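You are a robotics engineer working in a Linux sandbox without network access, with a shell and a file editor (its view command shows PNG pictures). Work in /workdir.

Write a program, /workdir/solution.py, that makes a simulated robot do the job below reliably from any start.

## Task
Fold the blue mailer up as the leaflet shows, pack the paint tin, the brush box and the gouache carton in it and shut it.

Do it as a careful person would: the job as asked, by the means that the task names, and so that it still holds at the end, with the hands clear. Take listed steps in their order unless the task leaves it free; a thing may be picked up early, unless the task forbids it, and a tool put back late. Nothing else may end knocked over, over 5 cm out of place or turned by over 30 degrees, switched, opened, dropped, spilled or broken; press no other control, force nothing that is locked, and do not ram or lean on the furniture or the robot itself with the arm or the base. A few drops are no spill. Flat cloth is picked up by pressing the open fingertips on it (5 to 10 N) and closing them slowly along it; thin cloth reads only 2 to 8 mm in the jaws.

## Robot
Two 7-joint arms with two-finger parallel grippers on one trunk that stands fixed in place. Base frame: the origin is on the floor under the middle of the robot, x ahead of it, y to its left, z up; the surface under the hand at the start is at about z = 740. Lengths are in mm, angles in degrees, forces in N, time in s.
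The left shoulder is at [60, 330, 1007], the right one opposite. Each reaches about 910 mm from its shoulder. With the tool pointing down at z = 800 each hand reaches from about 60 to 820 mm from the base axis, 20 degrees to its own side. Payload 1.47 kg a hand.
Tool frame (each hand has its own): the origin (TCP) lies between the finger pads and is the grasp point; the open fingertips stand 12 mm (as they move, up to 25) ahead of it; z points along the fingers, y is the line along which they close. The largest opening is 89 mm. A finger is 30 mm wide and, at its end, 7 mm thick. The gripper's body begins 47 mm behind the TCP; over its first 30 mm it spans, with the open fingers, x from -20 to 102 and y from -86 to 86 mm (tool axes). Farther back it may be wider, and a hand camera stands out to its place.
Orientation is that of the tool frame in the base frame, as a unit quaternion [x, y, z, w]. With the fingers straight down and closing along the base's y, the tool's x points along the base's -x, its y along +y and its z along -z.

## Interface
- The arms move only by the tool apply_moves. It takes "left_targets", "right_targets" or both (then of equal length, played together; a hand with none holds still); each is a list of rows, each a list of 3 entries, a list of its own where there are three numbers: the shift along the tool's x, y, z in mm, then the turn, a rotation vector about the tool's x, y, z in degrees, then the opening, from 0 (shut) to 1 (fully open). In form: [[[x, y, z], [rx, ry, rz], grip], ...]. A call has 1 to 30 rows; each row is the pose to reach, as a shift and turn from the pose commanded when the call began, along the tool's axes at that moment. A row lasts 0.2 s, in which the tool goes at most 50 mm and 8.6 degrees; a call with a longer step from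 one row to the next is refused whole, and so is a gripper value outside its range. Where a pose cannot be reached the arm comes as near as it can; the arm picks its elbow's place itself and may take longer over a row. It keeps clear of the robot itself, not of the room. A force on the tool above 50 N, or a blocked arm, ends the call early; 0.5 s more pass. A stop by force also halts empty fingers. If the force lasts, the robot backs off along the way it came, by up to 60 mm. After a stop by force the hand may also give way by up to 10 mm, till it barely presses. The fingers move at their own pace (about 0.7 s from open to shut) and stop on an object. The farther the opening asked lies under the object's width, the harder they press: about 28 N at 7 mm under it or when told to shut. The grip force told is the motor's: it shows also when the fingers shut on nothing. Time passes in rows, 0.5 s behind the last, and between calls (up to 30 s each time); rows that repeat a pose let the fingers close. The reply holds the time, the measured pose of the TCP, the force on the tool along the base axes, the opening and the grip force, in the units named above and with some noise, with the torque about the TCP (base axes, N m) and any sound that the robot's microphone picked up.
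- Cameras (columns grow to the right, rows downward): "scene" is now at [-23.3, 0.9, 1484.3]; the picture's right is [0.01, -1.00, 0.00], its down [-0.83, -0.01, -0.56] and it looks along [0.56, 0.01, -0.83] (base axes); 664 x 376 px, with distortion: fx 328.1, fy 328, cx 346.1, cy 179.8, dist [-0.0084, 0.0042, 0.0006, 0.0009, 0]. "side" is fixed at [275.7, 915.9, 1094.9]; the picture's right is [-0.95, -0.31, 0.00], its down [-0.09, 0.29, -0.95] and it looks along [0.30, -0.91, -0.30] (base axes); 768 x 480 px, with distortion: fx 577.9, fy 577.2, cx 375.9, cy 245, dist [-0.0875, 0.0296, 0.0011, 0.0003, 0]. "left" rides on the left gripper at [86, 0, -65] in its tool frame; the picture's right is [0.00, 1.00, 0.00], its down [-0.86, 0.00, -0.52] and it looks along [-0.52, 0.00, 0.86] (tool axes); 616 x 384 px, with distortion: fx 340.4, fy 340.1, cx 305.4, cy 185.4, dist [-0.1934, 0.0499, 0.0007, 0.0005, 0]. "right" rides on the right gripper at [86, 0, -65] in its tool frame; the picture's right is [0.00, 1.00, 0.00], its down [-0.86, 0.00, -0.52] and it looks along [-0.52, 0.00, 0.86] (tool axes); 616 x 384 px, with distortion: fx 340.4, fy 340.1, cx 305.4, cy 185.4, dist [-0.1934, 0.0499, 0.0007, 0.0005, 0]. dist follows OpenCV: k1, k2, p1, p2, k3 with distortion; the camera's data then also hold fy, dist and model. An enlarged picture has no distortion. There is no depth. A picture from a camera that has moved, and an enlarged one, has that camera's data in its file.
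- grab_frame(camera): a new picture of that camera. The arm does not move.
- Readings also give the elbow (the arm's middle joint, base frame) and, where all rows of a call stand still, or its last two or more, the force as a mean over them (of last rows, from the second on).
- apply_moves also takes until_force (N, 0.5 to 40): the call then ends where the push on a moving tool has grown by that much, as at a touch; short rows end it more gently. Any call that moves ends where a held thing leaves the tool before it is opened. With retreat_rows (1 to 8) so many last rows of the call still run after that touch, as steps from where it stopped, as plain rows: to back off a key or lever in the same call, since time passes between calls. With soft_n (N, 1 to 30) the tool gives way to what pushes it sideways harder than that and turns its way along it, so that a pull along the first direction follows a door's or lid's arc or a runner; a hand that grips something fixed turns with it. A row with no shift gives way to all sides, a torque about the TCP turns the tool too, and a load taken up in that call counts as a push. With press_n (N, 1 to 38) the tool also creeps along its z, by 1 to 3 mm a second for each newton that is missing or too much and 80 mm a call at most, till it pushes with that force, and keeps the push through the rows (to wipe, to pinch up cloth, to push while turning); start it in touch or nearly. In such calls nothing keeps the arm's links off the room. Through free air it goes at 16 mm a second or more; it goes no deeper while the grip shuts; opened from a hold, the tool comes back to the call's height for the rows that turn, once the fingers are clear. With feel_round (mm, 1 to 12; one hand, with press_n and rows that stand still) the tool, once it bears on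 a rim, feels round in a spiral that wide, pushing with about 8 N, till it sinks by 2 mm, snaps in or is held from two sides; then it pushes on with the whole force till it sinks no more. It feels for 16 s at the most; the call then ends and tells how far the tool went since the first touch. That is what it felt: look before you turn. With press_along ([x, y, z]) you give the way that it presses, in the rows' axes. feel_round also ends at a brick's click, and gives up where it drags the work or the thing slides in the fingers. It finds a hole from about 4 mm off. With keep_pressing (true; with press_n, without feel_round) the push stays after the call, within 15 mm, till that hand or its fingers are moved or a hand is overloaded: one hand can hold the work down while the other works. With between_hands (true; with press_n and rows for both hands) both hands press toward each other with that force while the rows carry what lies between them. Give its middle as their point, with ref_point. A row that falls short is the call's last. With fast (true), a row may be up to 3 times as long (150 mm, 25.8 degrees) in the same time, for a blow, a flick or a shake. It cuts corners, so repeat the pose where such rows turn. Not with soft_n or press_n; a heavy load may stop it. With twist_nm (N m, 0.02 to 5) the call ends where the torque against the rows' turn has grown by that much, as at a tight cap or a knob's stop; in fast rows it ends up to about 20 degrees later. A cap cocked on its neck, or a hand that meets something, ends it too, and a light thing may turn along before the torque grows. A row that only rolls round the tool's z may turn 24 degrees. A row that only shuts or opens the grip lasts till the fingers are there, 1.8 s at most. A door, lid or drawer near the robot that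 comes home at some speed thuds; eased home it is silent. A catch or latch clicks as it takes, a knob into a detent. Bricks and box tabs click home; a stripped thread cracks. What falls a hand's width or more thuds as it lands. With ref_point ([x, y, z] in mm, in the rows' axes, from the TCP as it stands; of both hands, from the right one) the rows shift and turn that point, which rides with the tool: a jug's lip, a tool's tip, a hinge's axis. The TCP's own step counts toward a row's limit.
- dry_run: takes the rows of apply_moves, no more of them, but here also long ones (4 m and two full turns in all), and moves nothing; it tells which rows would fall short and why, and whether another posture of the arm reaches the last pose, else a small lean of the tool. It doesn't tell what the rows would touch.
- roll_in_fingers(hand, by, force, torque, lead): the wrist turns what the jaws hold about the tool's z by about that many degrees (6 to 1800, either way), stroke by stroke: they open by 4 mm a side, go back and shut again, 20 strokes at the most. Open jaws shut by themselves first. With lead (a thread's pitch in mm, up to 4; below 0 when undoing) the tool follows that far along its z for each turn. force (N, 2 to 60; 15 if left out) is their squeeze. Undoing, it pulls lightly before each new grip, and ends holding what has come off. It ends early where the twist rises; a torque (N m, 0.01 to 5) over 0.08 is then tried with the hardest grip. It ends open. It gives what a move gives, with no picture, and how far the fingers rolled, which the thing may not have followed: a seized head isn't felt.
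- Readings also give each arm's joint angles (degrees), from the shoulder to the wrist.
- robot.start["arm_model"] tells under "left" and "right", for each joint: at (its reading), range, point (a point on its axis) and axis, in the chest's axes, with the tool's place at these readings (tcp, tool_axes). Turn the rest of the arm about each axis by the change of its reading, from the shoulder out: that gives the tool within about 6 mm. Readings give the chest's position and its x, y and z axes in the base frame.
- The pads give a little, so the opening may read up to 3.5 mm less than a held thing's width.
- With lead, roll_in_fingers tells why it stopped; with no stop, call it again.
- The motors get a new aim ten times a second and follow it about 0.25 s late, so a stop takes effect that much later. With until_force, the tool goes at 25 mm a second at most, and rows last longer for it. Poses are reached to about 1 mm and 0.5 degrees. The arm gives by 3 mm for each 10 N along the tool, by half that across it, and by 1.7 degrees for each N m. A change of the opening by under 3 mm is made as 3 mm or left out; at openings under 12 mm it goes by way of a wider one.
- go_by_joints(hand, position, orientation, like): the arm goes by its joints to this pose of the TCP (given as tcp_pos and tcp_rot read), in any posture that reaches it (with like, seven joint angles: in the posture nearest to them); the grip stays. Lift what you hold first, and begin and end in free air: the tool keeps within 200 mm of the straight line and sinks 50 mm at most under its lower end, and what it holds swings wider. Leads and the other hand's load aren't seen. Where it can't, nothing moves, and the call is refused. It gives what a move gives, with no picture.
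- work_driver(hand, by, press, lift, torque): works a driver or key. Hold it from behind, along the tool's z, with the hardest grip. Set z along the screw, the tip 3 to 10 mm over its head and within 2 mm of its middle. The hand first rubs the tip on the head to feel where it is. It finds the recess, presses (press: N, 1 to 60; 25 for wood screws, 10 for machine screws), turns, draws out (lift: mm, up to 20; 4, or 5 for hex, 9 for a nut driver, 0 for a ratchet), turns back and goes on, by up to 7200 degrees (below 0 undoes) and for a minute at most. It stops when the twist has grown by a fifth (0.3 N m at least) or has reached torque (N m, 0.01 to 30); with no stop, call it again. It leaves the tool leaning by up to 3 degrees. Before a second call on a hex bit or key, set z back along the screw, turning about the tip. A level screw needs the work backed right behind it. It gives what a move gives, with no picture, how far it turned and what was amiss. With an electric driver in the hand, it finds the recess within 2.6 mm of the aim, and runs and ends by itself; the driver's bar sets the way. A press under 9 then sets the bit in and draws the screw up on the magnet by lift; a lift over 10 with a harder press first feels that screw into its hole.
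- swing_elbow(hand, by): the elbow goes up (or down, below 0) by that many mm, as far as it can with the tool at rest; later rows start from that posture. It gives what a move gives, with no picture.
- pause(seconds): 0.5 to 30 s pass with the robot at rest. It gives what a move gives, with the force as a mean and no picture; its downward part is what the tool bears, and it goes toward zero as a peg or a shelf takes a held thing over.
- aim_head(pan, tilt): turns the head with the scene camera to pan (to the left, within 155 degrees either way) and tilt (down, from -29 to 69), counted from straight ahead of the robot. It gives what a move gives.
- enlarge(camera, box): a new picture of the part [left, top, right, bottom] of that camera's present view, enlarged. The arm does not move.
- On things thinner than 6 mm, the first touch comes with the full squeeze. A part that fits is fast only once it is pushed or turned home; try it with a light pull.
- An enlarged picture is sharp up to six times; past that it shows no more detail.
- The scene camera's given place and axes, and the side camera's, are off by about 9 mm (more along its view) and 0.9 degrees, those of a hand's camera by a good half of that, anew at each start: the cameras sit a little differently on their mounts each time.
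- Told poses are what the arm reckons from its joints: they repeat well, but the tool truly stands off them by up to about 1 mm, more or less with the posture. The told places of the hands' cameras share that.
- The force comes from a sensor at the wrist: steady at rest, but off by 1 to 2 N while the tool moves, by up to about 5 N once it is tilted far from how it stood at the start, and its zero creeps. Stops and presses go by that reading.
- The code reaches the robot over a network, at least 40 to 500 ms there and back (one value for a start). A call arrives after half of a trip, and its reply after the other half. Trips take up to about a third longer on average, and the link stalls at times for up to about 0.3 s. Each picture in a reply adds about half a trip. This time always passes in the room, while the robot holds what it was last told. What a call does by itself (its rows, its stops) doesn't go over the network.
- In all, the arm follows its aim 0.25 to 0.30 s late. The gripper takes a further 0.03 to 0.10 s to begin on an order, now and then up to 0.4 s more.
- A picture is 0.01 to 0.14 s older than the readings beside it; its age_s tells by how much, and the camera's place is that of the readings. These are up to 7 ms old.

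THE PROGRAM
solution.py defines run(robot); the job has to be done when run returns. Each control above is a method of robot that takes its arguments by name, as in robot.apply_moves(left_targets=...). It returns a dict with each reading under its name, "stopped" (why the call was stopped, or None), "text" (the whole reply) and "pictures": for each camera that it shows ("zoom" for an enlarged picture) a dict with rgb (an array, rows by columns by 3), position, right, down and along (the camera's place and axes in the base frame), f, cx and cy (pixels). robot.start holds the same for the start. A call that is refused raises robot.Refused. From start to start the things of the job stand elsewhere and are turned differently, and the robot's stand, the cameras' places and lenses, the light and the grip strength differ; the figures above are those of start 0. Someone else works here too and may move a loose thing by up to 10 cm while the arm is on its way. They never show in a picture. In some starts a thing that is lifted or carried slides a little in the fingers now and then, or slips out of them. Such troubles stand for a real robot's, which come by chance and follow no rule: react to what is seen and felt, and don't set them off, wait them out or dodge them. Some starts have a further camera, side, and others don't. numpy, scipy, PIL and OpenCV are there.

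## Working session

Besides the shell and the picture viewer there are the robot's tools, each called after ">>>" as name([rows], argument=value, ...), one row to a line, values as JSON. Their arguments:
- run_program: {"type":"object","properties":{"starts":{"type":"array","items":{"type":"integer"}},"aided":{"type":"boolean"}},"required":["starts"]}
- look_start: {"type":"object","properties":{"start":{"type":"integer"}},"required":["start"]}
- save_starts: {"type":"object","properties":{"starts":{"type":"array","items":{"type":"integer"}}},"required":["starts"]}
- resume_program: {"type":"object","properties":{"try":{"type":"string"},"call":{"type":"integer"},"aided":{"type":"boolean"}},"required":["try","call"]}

Start 0 reads:
time_s: 0.0
left_tcp_pos: [430.0, 172.9, 1025.3]
left_tcp_rot: [-0.001, 1.0, 0.0, 0.001]
left_force: [0.0, 0.0, 0.0]
left_moment: [0.0, 0.0, 0.0]
left_opening: 88.8
left_grip_force: 0.1
left_joint angles: [39.3, -15.3, -14.5, 122.7, -4.0, 72.1, -153.4]
left_elbow: [46.0, 357.8, 1302.9]
right_tcp_pos: [403.8, -225.7, 1037.4]
right_tcp_rot: [0.0, 1.0, 0.0, 0.0]
right_force: [0.0, 0.0, 0.0]
right_moment: [0.0, 0.0, 0.0]
right_opening: 88.8
right_grip_force: 0.0
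right_joint angles: [47.5, -26.2, -25.1, 127.9, -11.1, 76.4, -152.6]
right_elbow: [18.2, -409.0, 1291.0]
chest position: [0.1, -0.2, 1006.9]
chest axes: [[1.0, 0.0004, 0.0], [-0.0004, 1.0, 0.0], [0.0, 0.0, 1.0]]
head pan, tilt: [0.7, 55.6]
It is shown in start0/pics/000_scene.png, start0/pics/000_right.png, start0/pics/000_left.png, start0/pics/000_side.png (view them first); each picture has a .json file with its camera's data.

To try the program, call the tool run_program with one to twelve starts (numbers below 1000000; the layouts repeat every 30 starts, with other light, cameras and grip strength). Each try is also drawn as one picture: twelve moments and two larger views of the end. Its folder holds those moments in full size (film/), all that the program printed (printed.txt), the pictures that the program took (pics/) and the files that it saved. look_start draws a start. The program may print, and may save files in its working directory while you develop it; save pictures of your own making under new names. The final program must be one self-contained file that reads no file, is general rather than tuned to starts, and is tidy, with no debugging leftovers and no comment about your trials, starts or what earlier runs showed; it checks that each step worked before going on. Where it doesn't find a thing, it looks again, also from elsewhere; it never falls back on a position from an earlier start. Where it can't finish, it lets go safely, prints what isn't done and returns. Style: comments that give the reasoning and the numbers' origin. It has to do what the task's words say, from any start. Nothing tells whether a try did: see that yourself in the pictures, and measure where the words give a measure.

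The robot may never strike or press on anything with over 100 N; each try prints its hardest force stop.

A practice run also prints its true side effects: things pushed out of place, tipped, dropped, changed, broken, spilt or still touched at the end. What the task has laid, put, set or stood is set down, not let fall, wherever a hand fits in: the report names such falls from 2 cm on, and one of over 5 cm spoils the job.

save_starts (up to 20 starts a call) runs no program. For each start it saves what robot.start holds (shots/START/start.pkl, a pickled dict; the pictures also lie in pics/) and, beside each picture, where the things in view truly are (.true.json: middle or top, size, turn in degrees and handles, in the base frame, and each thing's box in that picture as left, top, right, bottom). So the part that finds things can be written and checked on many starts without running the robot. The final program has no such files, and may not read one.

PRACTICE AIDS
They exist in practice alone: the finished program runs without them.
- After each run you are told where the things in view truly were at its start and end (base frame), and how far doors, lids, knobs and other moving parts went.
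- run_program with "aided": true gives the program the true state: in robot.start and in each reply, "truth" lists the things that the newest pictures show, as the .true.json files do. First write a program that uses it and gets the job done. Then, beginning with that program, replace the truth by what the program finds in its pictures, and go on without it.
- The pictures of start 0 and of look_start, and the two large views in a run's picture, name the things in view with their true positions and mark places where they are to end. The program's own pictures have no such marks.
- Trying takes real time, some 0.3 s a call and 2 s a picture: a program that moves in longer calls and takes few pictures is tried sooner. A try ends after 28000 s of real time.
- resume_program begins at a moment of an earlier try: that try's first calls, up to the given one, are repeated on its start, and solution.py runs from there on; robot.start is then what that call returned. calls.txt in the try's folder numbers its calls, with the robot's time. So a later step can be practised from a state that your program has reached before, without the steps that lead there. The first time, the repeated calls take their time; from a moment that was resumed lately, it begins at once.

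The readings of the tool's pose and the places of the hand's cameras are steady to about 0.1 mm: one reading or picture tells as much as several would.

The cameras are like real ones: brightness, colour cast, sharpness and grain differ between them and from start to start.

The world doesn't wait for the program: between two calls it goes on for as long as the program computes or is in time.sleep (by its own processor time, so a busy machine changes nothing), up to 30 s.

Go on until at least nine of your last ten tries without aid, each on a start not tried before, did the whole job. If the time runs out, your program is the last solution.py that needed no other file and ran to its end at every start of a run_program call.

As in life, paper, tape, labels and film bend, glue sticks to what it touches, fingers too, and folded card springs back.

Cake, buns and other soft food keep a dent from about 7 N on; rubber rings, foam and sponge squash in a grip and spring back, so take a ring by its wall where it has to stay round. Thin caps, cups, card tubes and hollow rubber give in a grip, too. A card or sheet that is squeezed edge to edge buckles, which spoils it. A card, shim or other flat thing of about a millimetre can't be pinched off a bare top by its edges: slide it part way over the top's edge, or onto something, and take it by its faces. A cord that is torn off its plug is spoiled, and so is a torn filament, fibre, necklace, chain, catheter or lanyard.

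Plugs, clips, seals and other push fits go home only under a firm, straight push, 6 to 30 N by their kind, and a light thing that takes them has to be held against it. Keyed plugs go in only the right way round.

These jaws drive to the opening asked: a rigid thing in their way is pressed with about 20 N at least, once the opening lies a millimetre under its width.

```bash
cd /workdir; ls -laR . | head -50; cat start0/pics/*.json; nproc; free -g; python3 -V
```

```text
.:
total 16
drwxr-xr-x  4 agent agent 4096 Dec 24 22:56 .
drwxr-xr-x 22 root  root  4096 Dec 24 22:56 ..
drwxr-xr-x  2 agent agent 4096 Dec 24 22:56 pics
drwxr-xr-x  3 agent agent 4096 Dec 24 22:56 start0

./pics:
total 8
drwxr-xr-x 2 agent agent 4096 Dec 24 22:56 .
drwxr-xr-x 4 agent agent 4096 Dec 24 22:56 ..

./start0:
total 12
drwxr-xr-x 3 agent agent 4096 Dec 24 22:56 .
drwxr-xr-x 4 agent agent 4096 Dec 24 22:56 ..
drwxr-xr-x 2 agent agent 4096 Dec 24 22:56 pics

./start0/pics:
total 1516
drwxr-xr-x 2 agent agent   4096 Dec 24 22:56 .
drwxr-xr-x 3 agent agent   4096 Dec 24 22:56 ..
-rw-r--r-- 1 agent agent    269 Jan  1  1970 000_left.json
-rw-r--r-- 1 agent agent 300416 Jan  1  1970 000_left.png
-rw-r--r-- 1 agent agent    273 Jan  1  1970 000_right.json
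-rw-r--r-- 1 agent agent 324332 Jan  1  1970 000_right.png
-rw-r--r-- 1 agent agent    271 Jan  1  1970 000_scene.json
-rw-r--r-- 1 agent agent 340304 Jan  1  1970 000_scene.png
-rw-r--r-- 1 agent agent    275 Jan  1  1970 000_side.json
-rw-r--r-- 1 agent agent 552854 Jan  1  1970 000_side.png
{"position": [343.1, 173.2, 1090.2], "right": [-0.001, 1.0, 0.0006], "down": [0.8552, 0.0006, 0.5183], "along": [0.5183, 0.001, -0.8552], "f": 340.4, "cx": 305.4, "cy": 185.4, "fy": 340.1, "dist": [-0.1934, 0.0499, 0.0007, 0.0005, 0], "model": "radial", "age_s": 0.026}{"position": [318.0, -225.1, 1101.4], "right": [-0.0001, 1.0, 0.0005], "down": [0.8561, -0.0002, 0.5167], "along": [0.5167, 0.0005, -0.8561], "f": 340.4, "cx": 305.4, "cy": 185.4, "fy": 340.1, "dist": [-0.1934, 0.0499, 0.0007, 0.0005, 0], "model": "radial", "age_s": 0.042}{"position": [-23.3, 0.9, 1484.3], "right": [0.0124, -0.9999, 0.0], "down": [-0.8252, -0.0102, -0.5648], "along": [0.5648, 0.007, -0.8252], "f": 328.1, "cx": 346.1, "cy": 179.8, "fy": 328.0, "dist": [-0.0084, 0.0042, 0.0006, 0.0009, 0], "model": "radial", "age_s": 0.026}{"position": [275.7, 915.9, 1094.9], "right": [-0.9505, -0.3107, 0.0], "down": [-0.0933, 0.2852, -0.9539], "along": [0.2964, -0.9067, -0.3001], "f": 577.9, "cx": 375.9, "cy": 245.0, "fy": 577.2, "dist": [-0.0875, 0.0296, 0.0011, 0.0003, 0], "model": "radial", "age_s": 0.078}2
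               total        used        free      shared  buff/cache   available
Mem:               3           0           3           0           0           3
Swap:              0           0           0
Python 3.13.15
```

View /workdir/start0/pics/000_scene.png

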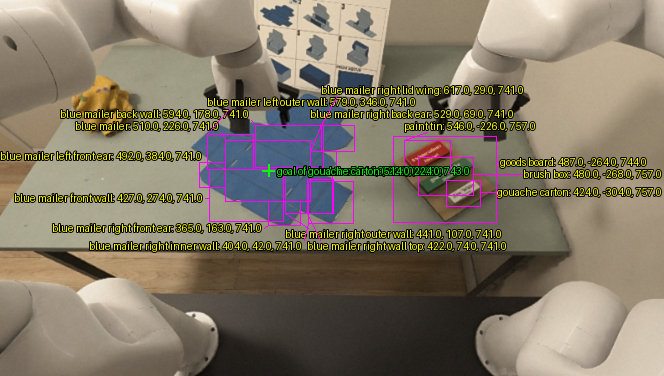

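View /workdir/start0/pics/000_right.png

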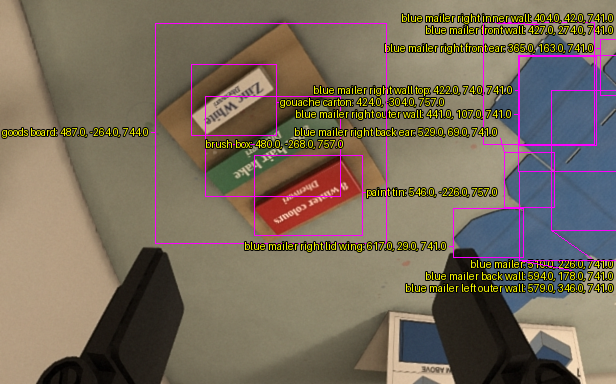

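View /workdir/start0/pics/000_left.png

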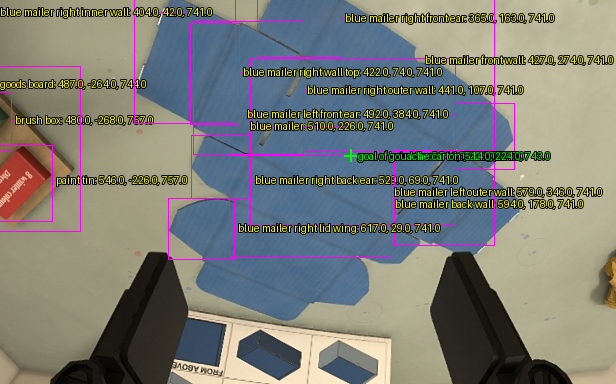

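View /workdir/start0/pics/000_side.png

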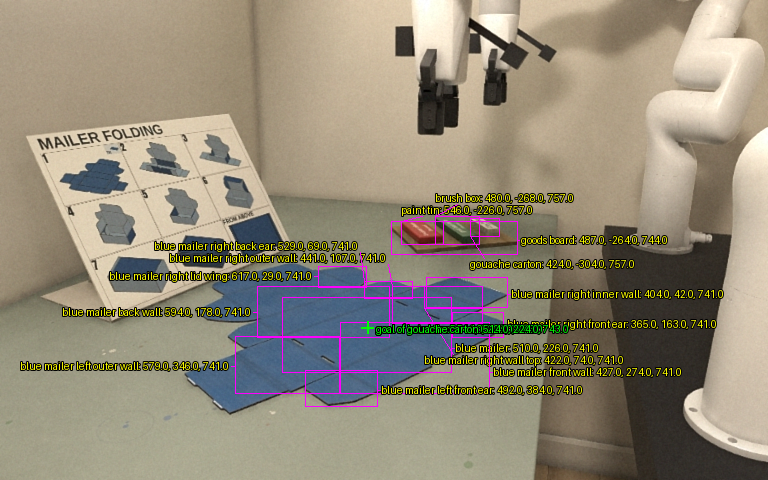

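>>> save_starts(starts=[0,1,2,3,4,5,6,7,8,9,10,11,12,13,14,15,16,17,18,19])

```text
shots/0: start.pkl, pics/000_scene.true.json, pics/000_right.true.json, pics/000_left.true.json, pics/000_side.true.json
shots/1: start.pkl, pics/000_scene.true.json, pics/000_right.true.json, pics/000_left.true.json, pics/000_side.true.json
shots/2: start.pkl, pics/000_scene.true.json, pics/000_right.true.json, pics/000_left.true.json, pics/000_side.true.json
shots/3: start.pkl, pics/000_scene.true.json, pics/000_right.true.json, pics/000_left.true.json, pics/000_side.true.json
shots/4: start.pkl, pics/000_scene.true.json, pics/000_right.true.json, pics/000_left.true.json, pics/000_side.true.json
shots/5: start.pkl, pics/000_scene.true.json, pics/000_right.true.json, pics/000_left.true.json, pics/000_side.true.json
shots/6: start.pkl, pics/000_scene.true.json, pics/000_right.true.json, pics/000_left.true.json, pics/000_side.true.json
shots/7: start.pkl, pics/000_scene.true.json, pics/000_right.true.json, pics/000_left.true.json, pics/000_side.true.json
shots/8: start.pkl, pics/000_scene.true.json, pics/000_right.true.json, pics/000_left.true.json, pics/000_side.true.json
shots/9: start.pkl, pics/000_scene.true.json, pics/000_right.true.json, pics/000_left.true.json, pics/000_side.true.json
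shots/10: start.pkl, pics/000_scene.true.json, pics/000_right.true.json, pics/000_left.true.json, pics/000_side.true.json
shots/11: start.pkl, pics/000_scene.true.json, pics/000_right.true.json, pics/000_left.true.json, pics/000_side.true.json
shots/12: start.pkl, pics/000_scene.true.json, pics/000_right.true.json, pics/000_left.true.json, pics/000_side.true.json
shots/13: start.pkl, pics/000_scene.true.json, pics/000_right.true.json, pics/000_left.true.json, pics/000_side.true.json
shots/14: start.pkl, pics/000_scene.true.json, pics/000_right.true.json, pics/000_left.true.json, pics/000_side.true.json
shots/15: start.pkl, pics/000_scene.true.json, pics/000_right.true.json, pics/000_left.true.json, pics/000_side.true.json
shots/16: start.pkl, pics/000_scene.true.json, pics/000_right.true.json, pics/000_left.true.json, pics/000_side.true.json
shots/17: start.pkl, pics/000_scene.true.json, pics/000_right.true.json, pics/000_left.true.json, pics/000_side.true.json
shots/18: start.pkl, pics/000_scene.true.json, pics/000_right.true.json, pics/000_left.true.json, pics/000_side.true.json
shots/19: start.pkl, pics/000_scene.true.json, pics/000_right.true.json, pics/000_left.true.json, pics/000_side.true.json
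```

>>> save_starts(starts=[20,21,22,23,24,25,26,27,28,29])

```text
shots/20: start.pkl, pics/000_scene.true.json, pics/000_right.true.json, pics/000_left.true.json, pics/000_side.true.json
shots/21: start.pkl, pics/000_scene.true.json, pics/000_right.true.json, pics/000_left.true.json, pics/000_side.true.json
shots/22: start.pkl, pics/000_scene.true.json, pics/000_right.true.json, pics/000_left.true.json, pics/000_side.true.json
shots/23: start.pkl, pics/000_scene.true.json, pics/000_right.true.json, pics/000_left.true.json, pics/000_side.true.json
shots/24: start.pkl, pics/000_scene.true.json, pics/000_right.true.json, pics/000_left.true.json, pics/000_side.true.json
shots/25: start.pkl, pics/000_scene.true.json, pics/000_right.true.json, pics/000_left.true.json, pics/000_side.true.json
shots/26: start.pkl, pics/000_scene.true.json, pics/000_right.true.json, pics/000_left.true.json, pics/000_side.true.json
shots/27: start.pkl, pics/000_scene.true.json, pics/000_right.true.json, pics/000_left.true.json, pics/000_side.true.json
shots/28: start.pkl, pics/000_scene.true.json, pics/000_right.true.json, pics/000_left.true.json, pics/000_side.true.json
shots/29: start.pkl, pics/000_scene.true.json, pics/000_right.true.json, pics/000_left.true.json, pics/000_side.true.json
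```

```bash
cd /workdir; ls shots/0 shots/0/pics; cat shots/0/pics/000_scene.true.json; echo; cat shots/0/pics/000_side.true.json; python3 -c "
import pickle
d=pickle.load(open('shots/0/start.pkl','rb'))
for k,v in d.items():
    if k=='pictures':
        for c,p in v.items(): print(c,{a:(b.shape if hasattr(b,'shape') and a=='rgb' else b) for a,b in p.items()})
    else: print(k,repr(v))
"
```

```text
shots/0:
pics
start.pkl

shots/0/pics:
000_left.json
000_left.png
000_left.true.json
000_right.json
000_right.png
000_right.true.json
000_scene.json
000_scene.png
000_scene.true.json
000_side.json
000_side.png
000_side.true.json
{"time_s": 0.0, "things": [{"name": "blue mailer", "centre": [510.0, 226.0, 741.0], "size": [206.0, 123.0, 3.0], "yaw": -120.0, "tilt": 0, "foot_top_z": [740.0, 743.0], "box": [225, 140, 310, 201]}, {"name": "paint tin", "centre": [546.0, -226.0, 757.0], "size": [125.0, 52.0, 16.0], "yaw": -57.0, "tilt": 0, "foot_top_z": [749.0, 765.0], "box": [404, 140, 450, 173]}, {"name": "blue mailer inside", "top": [514.0, 224.0, 743.0], "size": [162.0, 96.0], "yaw": -120.0}, {"name": "brush box", "centre": [480.0, -268.0, 757.0], "size": [160.0, 36.0, 16.0], "yaw": -57.0, "tilt": 0, "foot_top_z": [749.0, 765.0], "box": [418, 157, 473, 195]}, {"name": "gouache carton", "centre": [424.0, -304.0, 757.0], "size": [90.0, 26.0, 17.0], "yaw": -57.0, "tilt": 0, "foot_top_z": [749.0, 766.0], "box": [446, 180, 480, 206]}, {"name": "blue mailer right front ear", "centre": [365.0, 163.0, 741.0], "handles": [[357.0, 142.0, 741.0]], "moves": "turns", "axis": [-0.87, 0.5, 0.0], "pivot": [377.0, 188.0, 741.0], "now": -0.0, "shut_open": [90.0, 0.0], "box": [268, 201, 300, 225]}, {"name": "blue mailer right outer wall", "centre": [441.0, 107.0, 741.0], "moves": "turns", "axis":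 [-0.87, 0.5, 0.0], "pivot": [459.0, 137.0, 741.0], "now": 0.0, "shut_open": [90.0, 0.0], "box": [285, 168, 332, 213]}, {"name": "blue mailer right wall top", "centre": [422.0, 74.0, 741.0], "moves": "turns", "axis": [-0.87, 0.5, 0.0], "pivot": [424.0, 77.0, 741.0], "now": 0.0, "shut_open": [90.0, 0.0], "box": [307, 179, 333, 213]}, {"name": "blue mailer front wall", "centre": [427.0, 274.0, 741.0], "moves": "turns", "axis": [0.5, 0.87, 0.0], "pivot": [457.0, 257.0, 741.0], "now": 0.0, "shut_open": [90.0, 0.0], "box": [209, 169, 283, 221]}, {"name": "goods board", "centre": [487.0, -264.0, 744.0], "size": [180.0, 220.0, 9.0], "yaw": -57.0, "tilt": 0, "foot_top_z": [740.0, 749.0], "box": [393, 136, 496, 222]}, {"name": "blue mailer right inner wall", "centre": [404.0, 42.0, 741.0], "handles": [[391.0, 19.0, 741.0]], "moves": "turns", "axis": [-0.87, 0.5, 0.0], "pivot": [421.0, 71.0, 741.0], "now": 0.0, "shut_open": [90.0, 0.0], "box": [308, 181, 353, 223]}, {"name": "blue mailer right back ear", "centre": [529.0, 69.0, 741.0], "handles": [[514.0, 52.0, 741.0]], "moves": "turns", "axis": [-0.87, 0.5, 0.0], "pivot": [544.0, 92.0, 741.0], "now": 0.0, "shut_open": [90.0, 0.0], "box": [310, 151, 336, 175]}, {"name": "blue mailer back wall", "centre": [594.0, 178.0, 741.0], "moves": "turns", "axis": [-0.5, -0.87, 0.0], "pivot": [564.0, 196.0, 741.0], "now": -0.0, "shut_open": [90.0, 0.0], "box": [255, 125, 323, 167]}, {"name": "blue mailer left front ear", "centre": [492.0, 384.0, 741.0], "handles": [[506.0, 401.0, 741.0]], "moves": "turns", "axis": [0.87, -0.5, 0.0], "pivot": [476.0, 361.0, 741.0], "now": -0.0, "shut_open": [90.0, 0.0], "box": [199, 162, 225, 187]}, {"name": "blue mailer left outer wall", "centre": [579.0, 346.0, 741.0], "moves": "turns", "axis": [0.87, -0.5,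 0.0], "pivot": [562.0, 316.0, 741.0], "now": 0.0, "shut_open": [90.0, 0.0], "box": [207, 134, 253, 169]}, {"name": "blue mailer right lid wing", "centre": [617.0, 29.0, 741.0], "handles": [[614.0, 0.0, 741.0]], "moves": "turns", "axis": [-0.87, 0.5, 0.0], "pivot": [628.0, 52.0, 741.0], "now": 0.0, "shut_open": [90.0, 0.0], "box": [321, 125, 354, 151]}]}
{"time_s": 0.0, "things": [{"name": "blue mailer", "centre": [510.0, 226.0, 741.0], "size": [206.0, 123.0, 3.0], "yaw": -120.0, "tilt": 0, "foot_top_z": [740.0, 743.0], "box": [282, 297, 451, 372]}, {"name": "paint tin", "centre": [546.0, -226.0, 757.0], "size": [125.0, 52.0, 16.0], "yaw": -57.0, "tilt": 0, "foot_top_z": [749.0, 765.0], "box": [401, 221, 443, 244]}, {"name": "blue mailer inside", "top": [514.0, 224.0, 743.0], "size": [162.0, 96.0], "yaw": -120.0}, {"name": "brush box", "centre": [480.0, -268.0, 757.0], "size": [160.0, 36.0, 16.0], "yaw": -57.0, "tilt": 0, "foot_top_z": [749.0, 765.0], "box": [435, 216, 479, 244]}, {"name": "gouache carton", "centre": [424.0, -304.0, 757.0], "size": [90.0, 26.0, 17.0], "yaw": -57.0, "tilt": 0, "foot_top_z": [749.0, 766.0], "box": [470, 218, 499, 236]}, {"name": "blue mailer right front ear", "centre": [365.0, 163.0, 741.0], "handles": [[357.0, 142.0, 741.0]], "moves": "turns", "axis": [-0.87, 0.5, 0.0], "pivot": [377.0, 188.0, 741.0], "now": -0.0, "shut_open": [90.0, 0.0], "box": [452, 312, 503, 337]}, {"name": "blue mailer right outer wall", "centre": [441.0, 107.0, 741.0], "moves": "turns", "axis": [-0.87, 0.5, 0.0], "pivot": [459.0, 137.0, 741.0], "now": 0.0, "shut_open": [90.0, 0.0], "box": [392, 286, 482, 323]}, {"name": "blue mailer right wall top", "centre": [422.0, 74.0, 741.0], "moves": "turns", "axis": [-0.87, 0.5, 0.0], "pivot": [424.0, 77.0, 741.0], "now": 0.0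, "shut_open": [90.0, 0.0], "box": [424, 286, 482, 308]}, {"name": "blue mailer front wall", "centre": [427.0, 274.0, 741.0], "moves": "turns", "axis": [0.5, 0.87, 0.0], "pivot": [457.0, 257.0, 741.0], "now": 0.0, "shut_open": [90.0, 0.0], "box": [340, 322, 489, 393]}, {"name": "goods board", "centre": [487.0, -264.0, 744.0], "size": [180.0, 220.0, 9.0], "yaw": -57.0, "tilt": 0, "foot_top_z": [740.0, 749.0], "box": [391, 221, 517, 254]}, {"name": "blue mailer right inner wall", "centre": [404.0, 42.0, 741.0], "handles": [[391.0, 19.0, 741.0]], "moves": "turns", "axis": [-0.87, 0.5, 0.0], "pivot": [421.0, 71.0, 741.0], "now": 0.0, "shut_open": [90.0, 0.0], "box": [426, 277, 507, 307]}, {"name": "blue mailer right back ear", "centre": [529.0, 69.0, 741.0], "handles": [[514.0, 52.0, 741.0]], "moves": "turns", "axis": [-0.87, 0.5, 0.0], "pivot": [544.0, 92.0, 741.0], "now": 0.0, "shut_open": [90.0, 0.0], "box": [364, 281, 412, 298]}, {"name": "blue mailer back wall", "centre": [594.0, 178.0, 741.0], "moves": "turns", "axis": [-0.5, -0.87, 0.0], "pivot": [564.0, 196.0, 741.0], "now": -0.0, "shut_open": [90.0, 0.0], "box": [257, 286, 389, 337]}, {"name": "blue mailer left front ear", "centre": [492.0, 384.0, 741.0], "handles": [[506.0, 401.0, 741.0]], "moves": "turns", "axis": [0.87, -0.5, 0.0], "pivot": [476.0, 361.0, 741.0], "now": -0.0, "shut_open": [90.0, 0.0], "box": [305, 370, 377, 406]}, {"name": "blue mailer left outer wall", "centre": [579.0, 346.0, 741.0], "moves": "turns", "axis": [0.87, -0.5, 0.0], "pivot": [562.0, 316.0, 741.0], "now": 0.0, "shut_open": [90.0, 0.0], "box": [235, 336, 339, 393]}, {"name": "blue mailer right lid wing", "centre": [617.0, 29.0, 741.0], "handles": [[614.0, 0.0, 741.0]], "moves": "turns", "axis": [-0.87, 0.5, 0.0], "pivot": [628.0, 52.0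, 741.0], "now": 0.0, "shut_open": [90.0, 0.0], "box": [318, 266, 366, 287]}]}stopped None
text 'time_s: 0.0\nleft_tcp_pos: [430.0, 172.9, 1025.3]\nleft_tcp_rot: [-0.001, 1.0, 0.0, 0.001]\nleft_force: [0.0, 0.0, 0.0]\nleft_moment: [0.0, 0.0, 0.0]\nleft_opening: 88.8\nleft_grip_force: 0.1\nleft_joint angles: [39.3, -15.3, -14.5, 122.7, -4.0, 72.1, -153.4]\nleft_elbow: [46.0, 357.8, 1302.9]\nright_tcp_pos: [403.8, -225.7, 1037.4]\nright_tcp_rot: [0.0, 1.0, 0.0, 0.0]\nright_force: [0.0, 0.0, 0.0]\nright_moment: [0.0, 0.0, 0.0]\nright_opening: 88.8\nright_grip_force: 0.0\nright_joint angles: [47.5, -26.2, -25.1, 127.9, -11.1, 76.4, -152.6]\nright_elbow: [18.2, -409.0, 1291.0]\nchest position: [0.1, -0.2, 1006.9]\nchest axes: [[1.0, 0.0004, 0.0], [-0.0004, 1.0, 0.0], [0.0, 0.0, 1.0]]\nhead pan, tilt: [0.7, 55.6]'
time_s 0.0
left_tcp_pos [430.0, 172.9, 1025.3]
left_tcp_rot [-0.001, 1.0, 0.0, 0.001]
left_force [0.0, 0.0, 0.0]
left_moment [0.0, 0.0, 0.0]
left_opening 88.8
left_grip_force 0.1
left_joint angles [39.3, -15.3, -14.5, 122.7, -4.0, 72.1, -153.4]
left_elbow [46.0, 357.8, 1302.9]
right_tcp_pos [403.8, -225.7, 1037.4]
right_tcp_rot [0.0, 1.0, 0.0, 0.0]
right_force [0.0, 0.0, 0.0]
right_moment [0.0, 0.0, 0.0]
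right_opening 88.8
right_grip_force 0.0
right_joint angles [47.5, -26.2, -25.1, 127.9, -11.1, 76.4, -152.6]
right_elbow [18.2, -409.0, 1291.0]
chest position [0.1, -0.2, 1006.9]
chest axes [[1.0, 0.0004, 0.0], [-0.0004, 1.0, 0.0], [0.0, 0.0, 1.0]]
head pan, tilt [0.7, 55.6]
scene {'position': array([-2.3300e+01,  9.0000e-01,  1.4843e+03]), 'right': array([ 0.0124, -0.9999,  0.    ]), 'down': array([-0.8252, -0.0102, -0.5648]), 'along': array([ 0.5648,  0.007 , -0.8252]), 'f': 328.1, 'cx': 346.1, 'cy': 179.8, 'fy': 328.0, 'dist': array([-0.0084,  0.0042,  0.0006,  0.0009,  0.    ]), 'model': 'radial', 'age_s': 0.026, 'rgb': (376, 664, 3)}
right {'position': array([ 318. , -225.1, 1101.4]), 'right': array([-1.e-04,  1.e+00,  5.e-04]), 'down': array([ 8.561e-01, -2.000e-04,  5.167e-01]), 'along': array([ 5.167e-01,  5.000e-04, -8.561e-01]), 'f': 340.4, 'cx': 305.4, 'cy': 185.4, 'fy': 340.1, 'dist': array([-0.1934,  0.0499,  0.0007,  0.0005,  0.    ]), 'model': 'radial', 'age_s': 0.042, 'rgb': (384, 616, 3)}
left {'position': array([ 343.1,  173.2, 1090.2]), 'right': array([-1.e-03,  1.e+00,  6.e-04]), 'down': array([8.552e-01, 6.000e-04, 5.183e-01]), 'along': array([ 0.5183,  0.001 , -0.8552]), 'f': 340.4, 'cx': 305.4, 'cy': 185.4, 'fy': 340.1, 'dist': array([-0.1934,  0.0499,  0.0007,  0.0005,  0.    ]), 'model': 'radial', 'age_s': 0.026, 'rgb': (384, 616, 3)}
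side {'position': array([ 275.7,  915.9, 1094.9]), 'right': array([-0.9505, -0.3107,  0.    ]), 'down': array([-0.0933,  0.2852, -0.9539]), 'along': array([ 0.2964, -0.9067, -0.3001]), 'f': 577.9, 'cx': 375.9, 'cy': 245.0, 'fy': 577.2, 'dist': array([-0.0875,  0.0296,  0.0011,  0.0003,  0.    ]), 'model': 'radial', 'age_s': 0.078, 'rgb': (480, 768, 3)}
arm_model {'left': {'at': [39.3, -15.33, -14.47, 122.71, -4.05, 72.09, -153.37], 'range': [[-175.0, 175.0], [-116.0, 118.0], [-175.0, 175.0], [-3.0, 181.0], [-175.0, 175.0], [-95.0, 178.0], [-175.0, 175.0]], 'point': [[60.0, 330.0, 0.0], [60.0, 330.0, 0.0], [0.0, 379.1, 282.6], [46.3, 358.2, 296.0], [361.6, 206.7, 264.9], [361.6, 206.7, 264.9], [429.8, 172.7, 168.1]], 'axis': [[0.0, 0.0, -1.0], [0.6334, 0.7739, 0.0], [0.2046, -0.1675, -0.9644], [0.4268, 0.9019, -0.0661], [-0.8518, 0.4255, 0.3057], [0.4472, 0.8944, 0.0011], [-0.0022, -0.0002, 1.0]], 'slides': [False, False, False, False, False, False, False], 'tcp': [430.1, 172.7, 18.3], 'tool_axes': [[-1.0, -0.0012, -0.0022], [-0.0012, 1.0, 0.0002], [0.0022, 0.0002, -1.0]]}, 'right': {'at': [47.53, -26.19, -25.11, 127.88, -11.11, 76.37, -152.65], 'range': [[-175.0, 175.0], [-116.0, 118.0], [-175.0, 175.0], [-3.0, 181.0], [-175.0, 175.0], [-95.0, 178.0], [-175.0, 175.0]], 'point': [[60.0, -330.0, 0.0], [60.0, -330.0, 0.0], [-27.3, -425.4, 262.9], [17.9, -409.0, 283.9], [336.3, -261.0, 277.2], [336.3, -261.0, 277.2], [403.8, -226.0, 180.2]], 'axis': [[0.0, 0.0, 1.0], [-0.7377, 0.6752, 0.0], [-0.298, -0.3256, 0.8973], [-0.4109, 0.8922, 0.1873], [0.8631, 0.4469, -0.2354], [-0.4598, 0.888, 0.0], [0.0002, 0.0001, -1.0]], 'slides': [False, False, False, False, False, False, False], 'tcp': [403.8, -226.0, 30.4], 'tool_axes': [[-1.0, -0.0004, -0.0002], [-0.0004, 1.0, 0.0001], [0.0002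, 0.0001, -1.0]]}}
```

```bash
cd /workdir; mkdir -p dev view; cat > dev/summ.py <<'E'
import json,glob,pickle,numpy as np
for s in range(30):
    T={}
    for f in glob.glob(f'shots/{s}/pics/*.true.json'):
        for t in json.load(open(f))['things']: T[t['name']]=t
    d=pickle.load(open(f'shots/{s}/start.pkl','rb'))
    o=f"{s:2d} "
    for n in ['blue mailer','goods board','paint tin','brush box','gouache carton']:
        t=T.get(n)
        o+= f"| {[int(x) for x in t['centre']]} {[int(x) for x in t['size']]} {t['yaw']:.0f} " if t else '| none '
    print(o, list(d['pictures']), T.get('blue mailer inside',{}).get('size'))
    print('     ',[n for n in T if not n.startswith('blue') and n not in ['goods board','paint tin','brush box','gouache carton']], d['left_tcp_pos'], d['right_tcp_pos'], d['chest position'])
E
python3 dev/summ.py
python3 -c "
from PIL import Image
for k in range(3):
    W=Image.new('RGB',(664*3,376*4))
    for i in range(10):
        W.paste(Image.open(f'shots/{k*10+i}/pics/000_scene.png'),(664*(i%3),376*(i//3)))
    W.save(f'view/scenes{k}.png')
im=Image.open('shots/0/pics/000_side.png').crop((20,100,320,330)).resize((1500,1150),Image.LANCZOS); im.save('view/leaf.png')
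"
```

```text
 0 | [510, 226, 741] [206, 123, 3] -120 | [487, -264, 744] [180, 220, 9] -57 | [546, -226, 757] [125, 52, 16] -57 | [480, -268, 757] [160, 36, 16] -57 | [424, -304, 757] [90, 26, 17] -57  ['scene', 'right', 'left', 'side'] [162.0, 96.0]
      [] [430.0, 172.9, 1025.3] [403.8, -225.7, 1037.4] [0.1, -0.2, 1006.9]
 1 | [410, 220, 741] [206, 123, 3] -149 | [496, -272, 744] [180, 220, 9] -174 | [503, -342, 757] [125, 52, 16] -174 | [495, -265, 757] [160, 36, 16] -174 | [489, -198, 757] [90, 26, 17] -174  ['scene', 'right', 'left', 'side'] [162.0, 96.0]
      [] [447.3, 118.4, 1024.0] [470.7, -283.0, 1019.1] [0.1, -0.2, 1007.0]
 2 | [402, 117, 741] [206, 123, 3] -103 | [389, -363, 744] [180, 220, 9] 132 | [336, -410, 757] [125, 52, 16] 132 | [394, -358, 757] [160, 36, 16] 132 | [445, -313, 757] [90, 26, 17] 132  ['scene', 'right', 'left', 'side'] [162.0, 96.0]
      [] [384.1, 76.5, 1065.3] [375.8, -269.8, 1083.1] [-0.1, -0.1, 1007.2]
 3 | [581, 255, 741] [206, 123, 3] -71 | [681, -227, 744] [180, 220, 9] 142 | [638, -282, 757] [125, 52, 16] 142 | [686, -221, 757] [160, 36, 16] 142 | [727, -168, 757] [90, 26, 17] 142  ['scene', 'right', 'left', 'side'] [162.0, 96.0]
      [] [402.1, 228.9, 1049.9] [438.6, -148.7, 1023.9] [-0.1, 0.1, 1007.1]
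 4 | [595, 258, 741] [206, 123, 3] -88 | [520, -207, 744] [180, 220, 9] 2 | [517, -137, 757] [125, 52, 16] 2 | [520, -215, 757] [160, 36, 16] 2 | [523, -282, 757] [90, 26, 17] 2  ['scene', 'right', 'left', 'side'] [162.0, 96.0]
      [] [422.4, 188.2, 1072.5] [429.1, -173.5, 1078.6] [0.1, -0.2, 1007.0]
 5 | [579, 260, 741] [206, 123, 3] -72 | [571, -206, 744] [180, 220, 9] 12 | [557, -137, 757] [125, 52, 16] 12 | [572, -214, 757] [160, 36, 16] 12 | [586, -279, 757] [90, 26, 17] 12  ['scene', 'right', 'left', 'side'] [162.0, 96.0]
      [] [407.9, 218.3, 1069.5] [416.2, -202.3, 1044.6] [0.2, -0.1, 1007.1]
 6 | [481, 225, 741] [206, 123, 3] -81 | [477, -164, 744] [180, 220, 9] -58 | [537, -127, 757] [125, 52, 16] -58 | [471, -168, 757] [160, 36, 16] -58 | [414, -204, 757] [90, 26, 17] -58  ['scene', 'right', 'left', 'side'] [162.0, 96.0]
      [] [400.3, 232.3, 1038.1] [431.8, -166.4, 1027.8] [-0.1, 0.1, 1007.1]
 7 | [516, 285, 741] [206, 123, 3] -71 | [480, -215, 744] [180, 220, 9] 8 | [470, -146, 757] [125, 52, 16] 8 | [481, -223, 757] [160, 36, 16] 8 | [491, -289, 757] [90, 26, 17] 8  ['scene', 'right', 'left', 'side'] [162.0, 96.0]
      [] [449.5, 258.2, 1066.8] [433.8, -161.5, 1056.3] [0.0, -0.1, 1007.1]
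 8 | [535, 232, 741] [206, 123, 3] -113 | [652, -264, 744] [180, 220, 9] -39 | [696, -209, 757] [125, 52, 16] -39 | [647, -270, 757] [160, 36, 16] -39 | [605, -322, 757] [90, 26, 17] -39  ['scene', 'right', 'left', 'side'] [162.0, 96.0]
      [] [419.6, 194.4, 1013.8] [541.3, -208.5, 979.7] [-0.1, -0.0, 1006.9]
 9 | [527, 219, 741] [206, 123, 3] -64 | [631, -224, 744] [180, 220, 9] -29 | [665, -163, 757] [125, 52, 16] -29 | [627, -231, 757] [160, 36, 16] -29 | [594, -289, 757] [90, 26, 17] -29  ['scene', 'right', 'left', 'side'] [162.0, 96.0]
      [] [415.6, 204.1, 1082.5] [425.9, -181.5, 1060.1] [-0.0, -0.0, 1006.9]
10 | [532, 275, 741] [206, 123, 3] -62 | [571, -170, 744] [180, 220, 9] -132 | [623, -216, 757] [125, 52, 16] -132 | [565, -164, 757] [160, 36, 16] -132 | [515, -120, 757] [90, 26, 17] -132  ['scene', 'right', 'left', 'side'] [162.0, 96.0]
      [] [424.4, 185.0, 1081.9] [430.5, -168.2, 1016.0] [0.0, 0.2, 1007.0]
11 | [474, 235, 741] [206, 123, 3] -126 | [516, -207, 744] [180, 220, 9] -123 | [574, -245, 757] [125, 52, 16] -123 | [509, -203, 757] [160, 36, 16] -123 | [453, -166, 757] [90, 26, 17] -123  ['scene', 'right', 'left', 'side'] [162.0, 96.0]
      [] [419.3, 195.5, 1013.8] [428.0, -175.9, 1032.2] [0.1, -0.1, 1006.9]
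12 | [450, 284, 741] [206, 123, 3] -117 | [425, -191, 744] [180, 220, 9] 102 | [357, -205, 757] [125, 52, 16] 102 | [433, -189, 757] [160, 36, 16] 102 | [499, -175, 757] [90, 26, 17] 102  ['scene', 'right', 'left', 'side'] [162.0, 96.0]
      [] [381.6, 261.8, 1082.5] [450.1, -110.5, 1001.9] [0.1, -0.1, 1006.9]
13 | [522, 204, 741] [206, 123, 3] -29 | [631, -171, 744] [180, 220, 9] 147 | [592, -230, 757] [125, 52, 16] 147 | [635, -165, 757] [160, 36, 16] 147 | [672, -109, 757] [90, 26, 17] 147  ['scene', 'right', 'left', 'side'] [162.0, 96.0]
      [] [426.8, 177.8, 1011.8] [526.9, -229.7, 985.3] [-0.1, 0.2, 1007.1]
14 | [429, 302, 741] [206, 123, 3] -121 | [381, -130, 744] [180, 220, 9] -79 | [449, -116, 757] [125, 52, 16] -79 | [373, -131, 757] [160, 36, 16] -79 | [307, -144, 757] [90, 26, 17] -79  ['scene', 'right', 'left', 'side'] [162.0, 96.0]
      [] [515.7, 410.5, 980.3] [450.8, -103.5, 995.3] [0.1, -0.1, 1007.0]
15 | [387, 173, 741] [206, 123, 3] -83 | [433, -315, 744] [180, 220, 9] 25 | [403, -252, 757] [125, 52, 16] 25 | [436, -323, 757] [160, 36, 16] 25 | [465, -383, 757] [90, 26, 17] 25  ['scene', 'right', 'left', 'side'] [162.0, 96.0]
      [] [384.7, 74.1, 1077.3] [362.8, -288.3, 1081.6] [0.1, -0.1, 1006.8]
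16 | [452, 117, 741] [206, 123, 3] -150 | [406, -294, 744] [180, 220, 9] 7 | [398, -225, 757] [125, 52, 16] 7 | [407, -302, 757] [160, 36, 16] 7 | [415, -369, 757] [90, 26, 17] 7  ['scene', 'right', 'left', 'side'] [162.0, 96.0]
      [] [385.9, 66.7, 1063.2] [484.0, -347.6, 1012.5] [-0.1, -0.0, 1007.0]
17 | [405, 244, 741] [206, 123, 3] -82 | [495, -193, 744] [180, 220, 9] -78 | [563, -178, 757] [125, 52, 16] -78 | [487, -194, 757] [160, 36, 16] -78 | [421, -208, 757] [90, 26, 17] -78  ['scene', 'right', 'left', 'side'] [162.0, 96.0]
      [] [584.4, 270.6, 1004.9] [444.8, -128.9, 1024.6] [0.2, -0.0, 1006.9]
18 | [471, 167, 741] [206, 123, 3] -76 | [559, -227, 744] [180, 220, 9] 174 | [552, -297, 757] [125, 52, 16] 174 | [560, -219, 757] [160, 36, 16] 174 | [567, -153, 757] [90, 26, 17] 174  ['scene', 'right', 'left', 'side'] [162.0, 96.0]
      [] [436.0, 154.8, 1071.9] [484.7, -274.2, 1017.1] [-0.1, -0.2, 1007.0]
19 | [567, 270, 741] [206, 123, 3] -76 | [632, -187, 744] [180, 220, 9] -75 | [700, -169, 757] [125, 52, 16] -75 | [625, -189, 757] [160, 36, 16] -75 | [560, -206, 757] [90, 26, 17] -75  ['scene', 'right', 'left', 'side'] [162.0, 96.0]
      [] [409.5, 215.6, 1054.7] [428.8, -172.8, 1043.4] [0.0, -0.0, 1007.1]
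20 | [346, 109, 741] [206, 123, 3] -120 | [389, -330, 744] [180, 220, 9] 87 | [319, -327, 757] [125, 52, 16] 87 | [397, -330, 757] [160, 36, 16] 87 | [463, -333, 757] [90, 26, 17] 87  ['scene', 'right', 'left', 'side'] [162.0, 96.0]
      [] [389.9, 37.5, 1082.7] [375.6, -270.2, 1082.6] [-0.0, -0.1, 1006.8]
21 | [383, 99, 741] [206, 123, 3] -80 | [425, -345, 744] [180, 220, 9] -15 | [443, -277, 757] [125, 52, 16] -15 | [423, -352, 757] [160, 36, 16] -15 | [406, -417, 757] [90, 26, 17] -15  ['scene', 'right', 'left', 'side'] [162.0, 96.0]
      [] [488.5, 65.4, 976.4] [301.9, -249.6, 973.0] [0.1, -0.1, 1007.0]
22 | [554, 261, 741] [206, 123, 3] -114 | [546, -170, 744] [180, 220, 9] 52 | [491, -128, 757] [125, 52, 16] 52 | [553, -175, 757] [160, 36, 16] 52 | [605, -216, 757] [90, 26, 17] 52  ['scene', 'right', 'left', 'side'] [162.0, 96.0]
      [] [411.3, 212.9, 1081.9] [585.4, -244.5, 985.6] [-0.1, -0.0, 1007.1]
23 | [345, 241, 741] [206, 123, 3] -103 | none | [371, -191, 757] [125, 52, 16] 69 | [443, -220, 757] [160, 36, 16] 69 | [506, -244, 757] [90, 26, 17] 69  ['scene', 'right', 'left', 'side'] [162.0, 96.0]
      [] [519.9, 204.0, 974.6] [370.6, -126.7, 1073.5] [-0.1, -0.0, 1007.0]
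24 | [391, 235, 741] [206, 123, 3] -81 | none | [578, -125, 757] [125, 52, 16] -7 | [569, -202, 757] [160, 36, 16] -7 | [561, -268, 757] [90, 26, 17] -7  ['scene', 'right', 'left', 'side'] [162.0, 96.0]
      [] [433.1, 163.1, 1025.4] [415.1, -205.6, 1076.5] [0.0, 0.1, 1007.2]
25 | [468, 216, 741] [206, 123, 3] -104 | [542, -169, 744] [180, 220, 9] -111 | [608, -194, 757] [125, 52, 16] -111 | [535, -166, 757] [160, 36, 16] -111 | [472, -142, 757] [90, 26, 17] -111  ['scene', 'right', 'left', 'side'] [162.0, 96.0]
      [] [423.3, 187.1, 1054.6] [372.5, -120.2, 1076.9] [-0.1, -0.0, 1006.9]
26 | [382, 194, 741] [206, 123, 3] -82 | [614, -234, 744] [180, 220, 9] 91 | [544, -235, 757] [125, 52, 16] 91 | [622, -234, 757] [160, 36, 16] 91 | [689, -233, 757] [90, 26, 17] 91  ['scene', 'right', 'left', 'side'] [162.0, 96.0]
      [] [549.4, 188.4, 981.3] [480.3, -220.4, 998.9] [0.1, 0.0, 1007.0]
27 | [503, 281, 741] [206, 123, 3] -80 | [438, -183, 744] [180, 220, 9] -169 | [452, -251, 757] [125, 52, 16] -169 | [437, -175, 757] [160, 36, 16] -169 | [424, -109, 757] [90, 26, 17] -169  ['scene', 'right', 'left', 'side'] [162.0, 96.0]
      [] [385.2, 256.9, 1080.1] [382.2, -86.2, 1061.7] [0.1, -0.2, 1006.9]
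28 | [427, 207, 741] [206, 123, 3] -105 | [476, -195, 744] [180, 220, 9] -160 | [501, -261, 757] [125, 52, 16] -160 | [474, -187, 757] [160, 36, 16] -160 | [451, -125, 757] [90, 26, 17] -160  ['scene', 'right', 'left', 'side'] [162.0, 96.0]
      [] [543.5, 249.3, 1004.8] [441.3, -138.1, 1063.9] [-0.1, -0.0, 1006.9]
29 | [496, 195, 741] [206, 123, 3] -43 | [581, -164, 744] [180, 220, 9] -171 | [592, -233, 757] [125, 52, 16] -171 | [580, -156, 757] [160, 36, 16] -171 | [569, -90, 757] [90, 26, 17] -171  ['scene', 'right', 'left', 'side'] [162.0, 96.0]
      [] [436.4, 153.9, 1020.4] [441.6, -139.4, 1066.6] [-0.1, -0.1, 1007.0]
```

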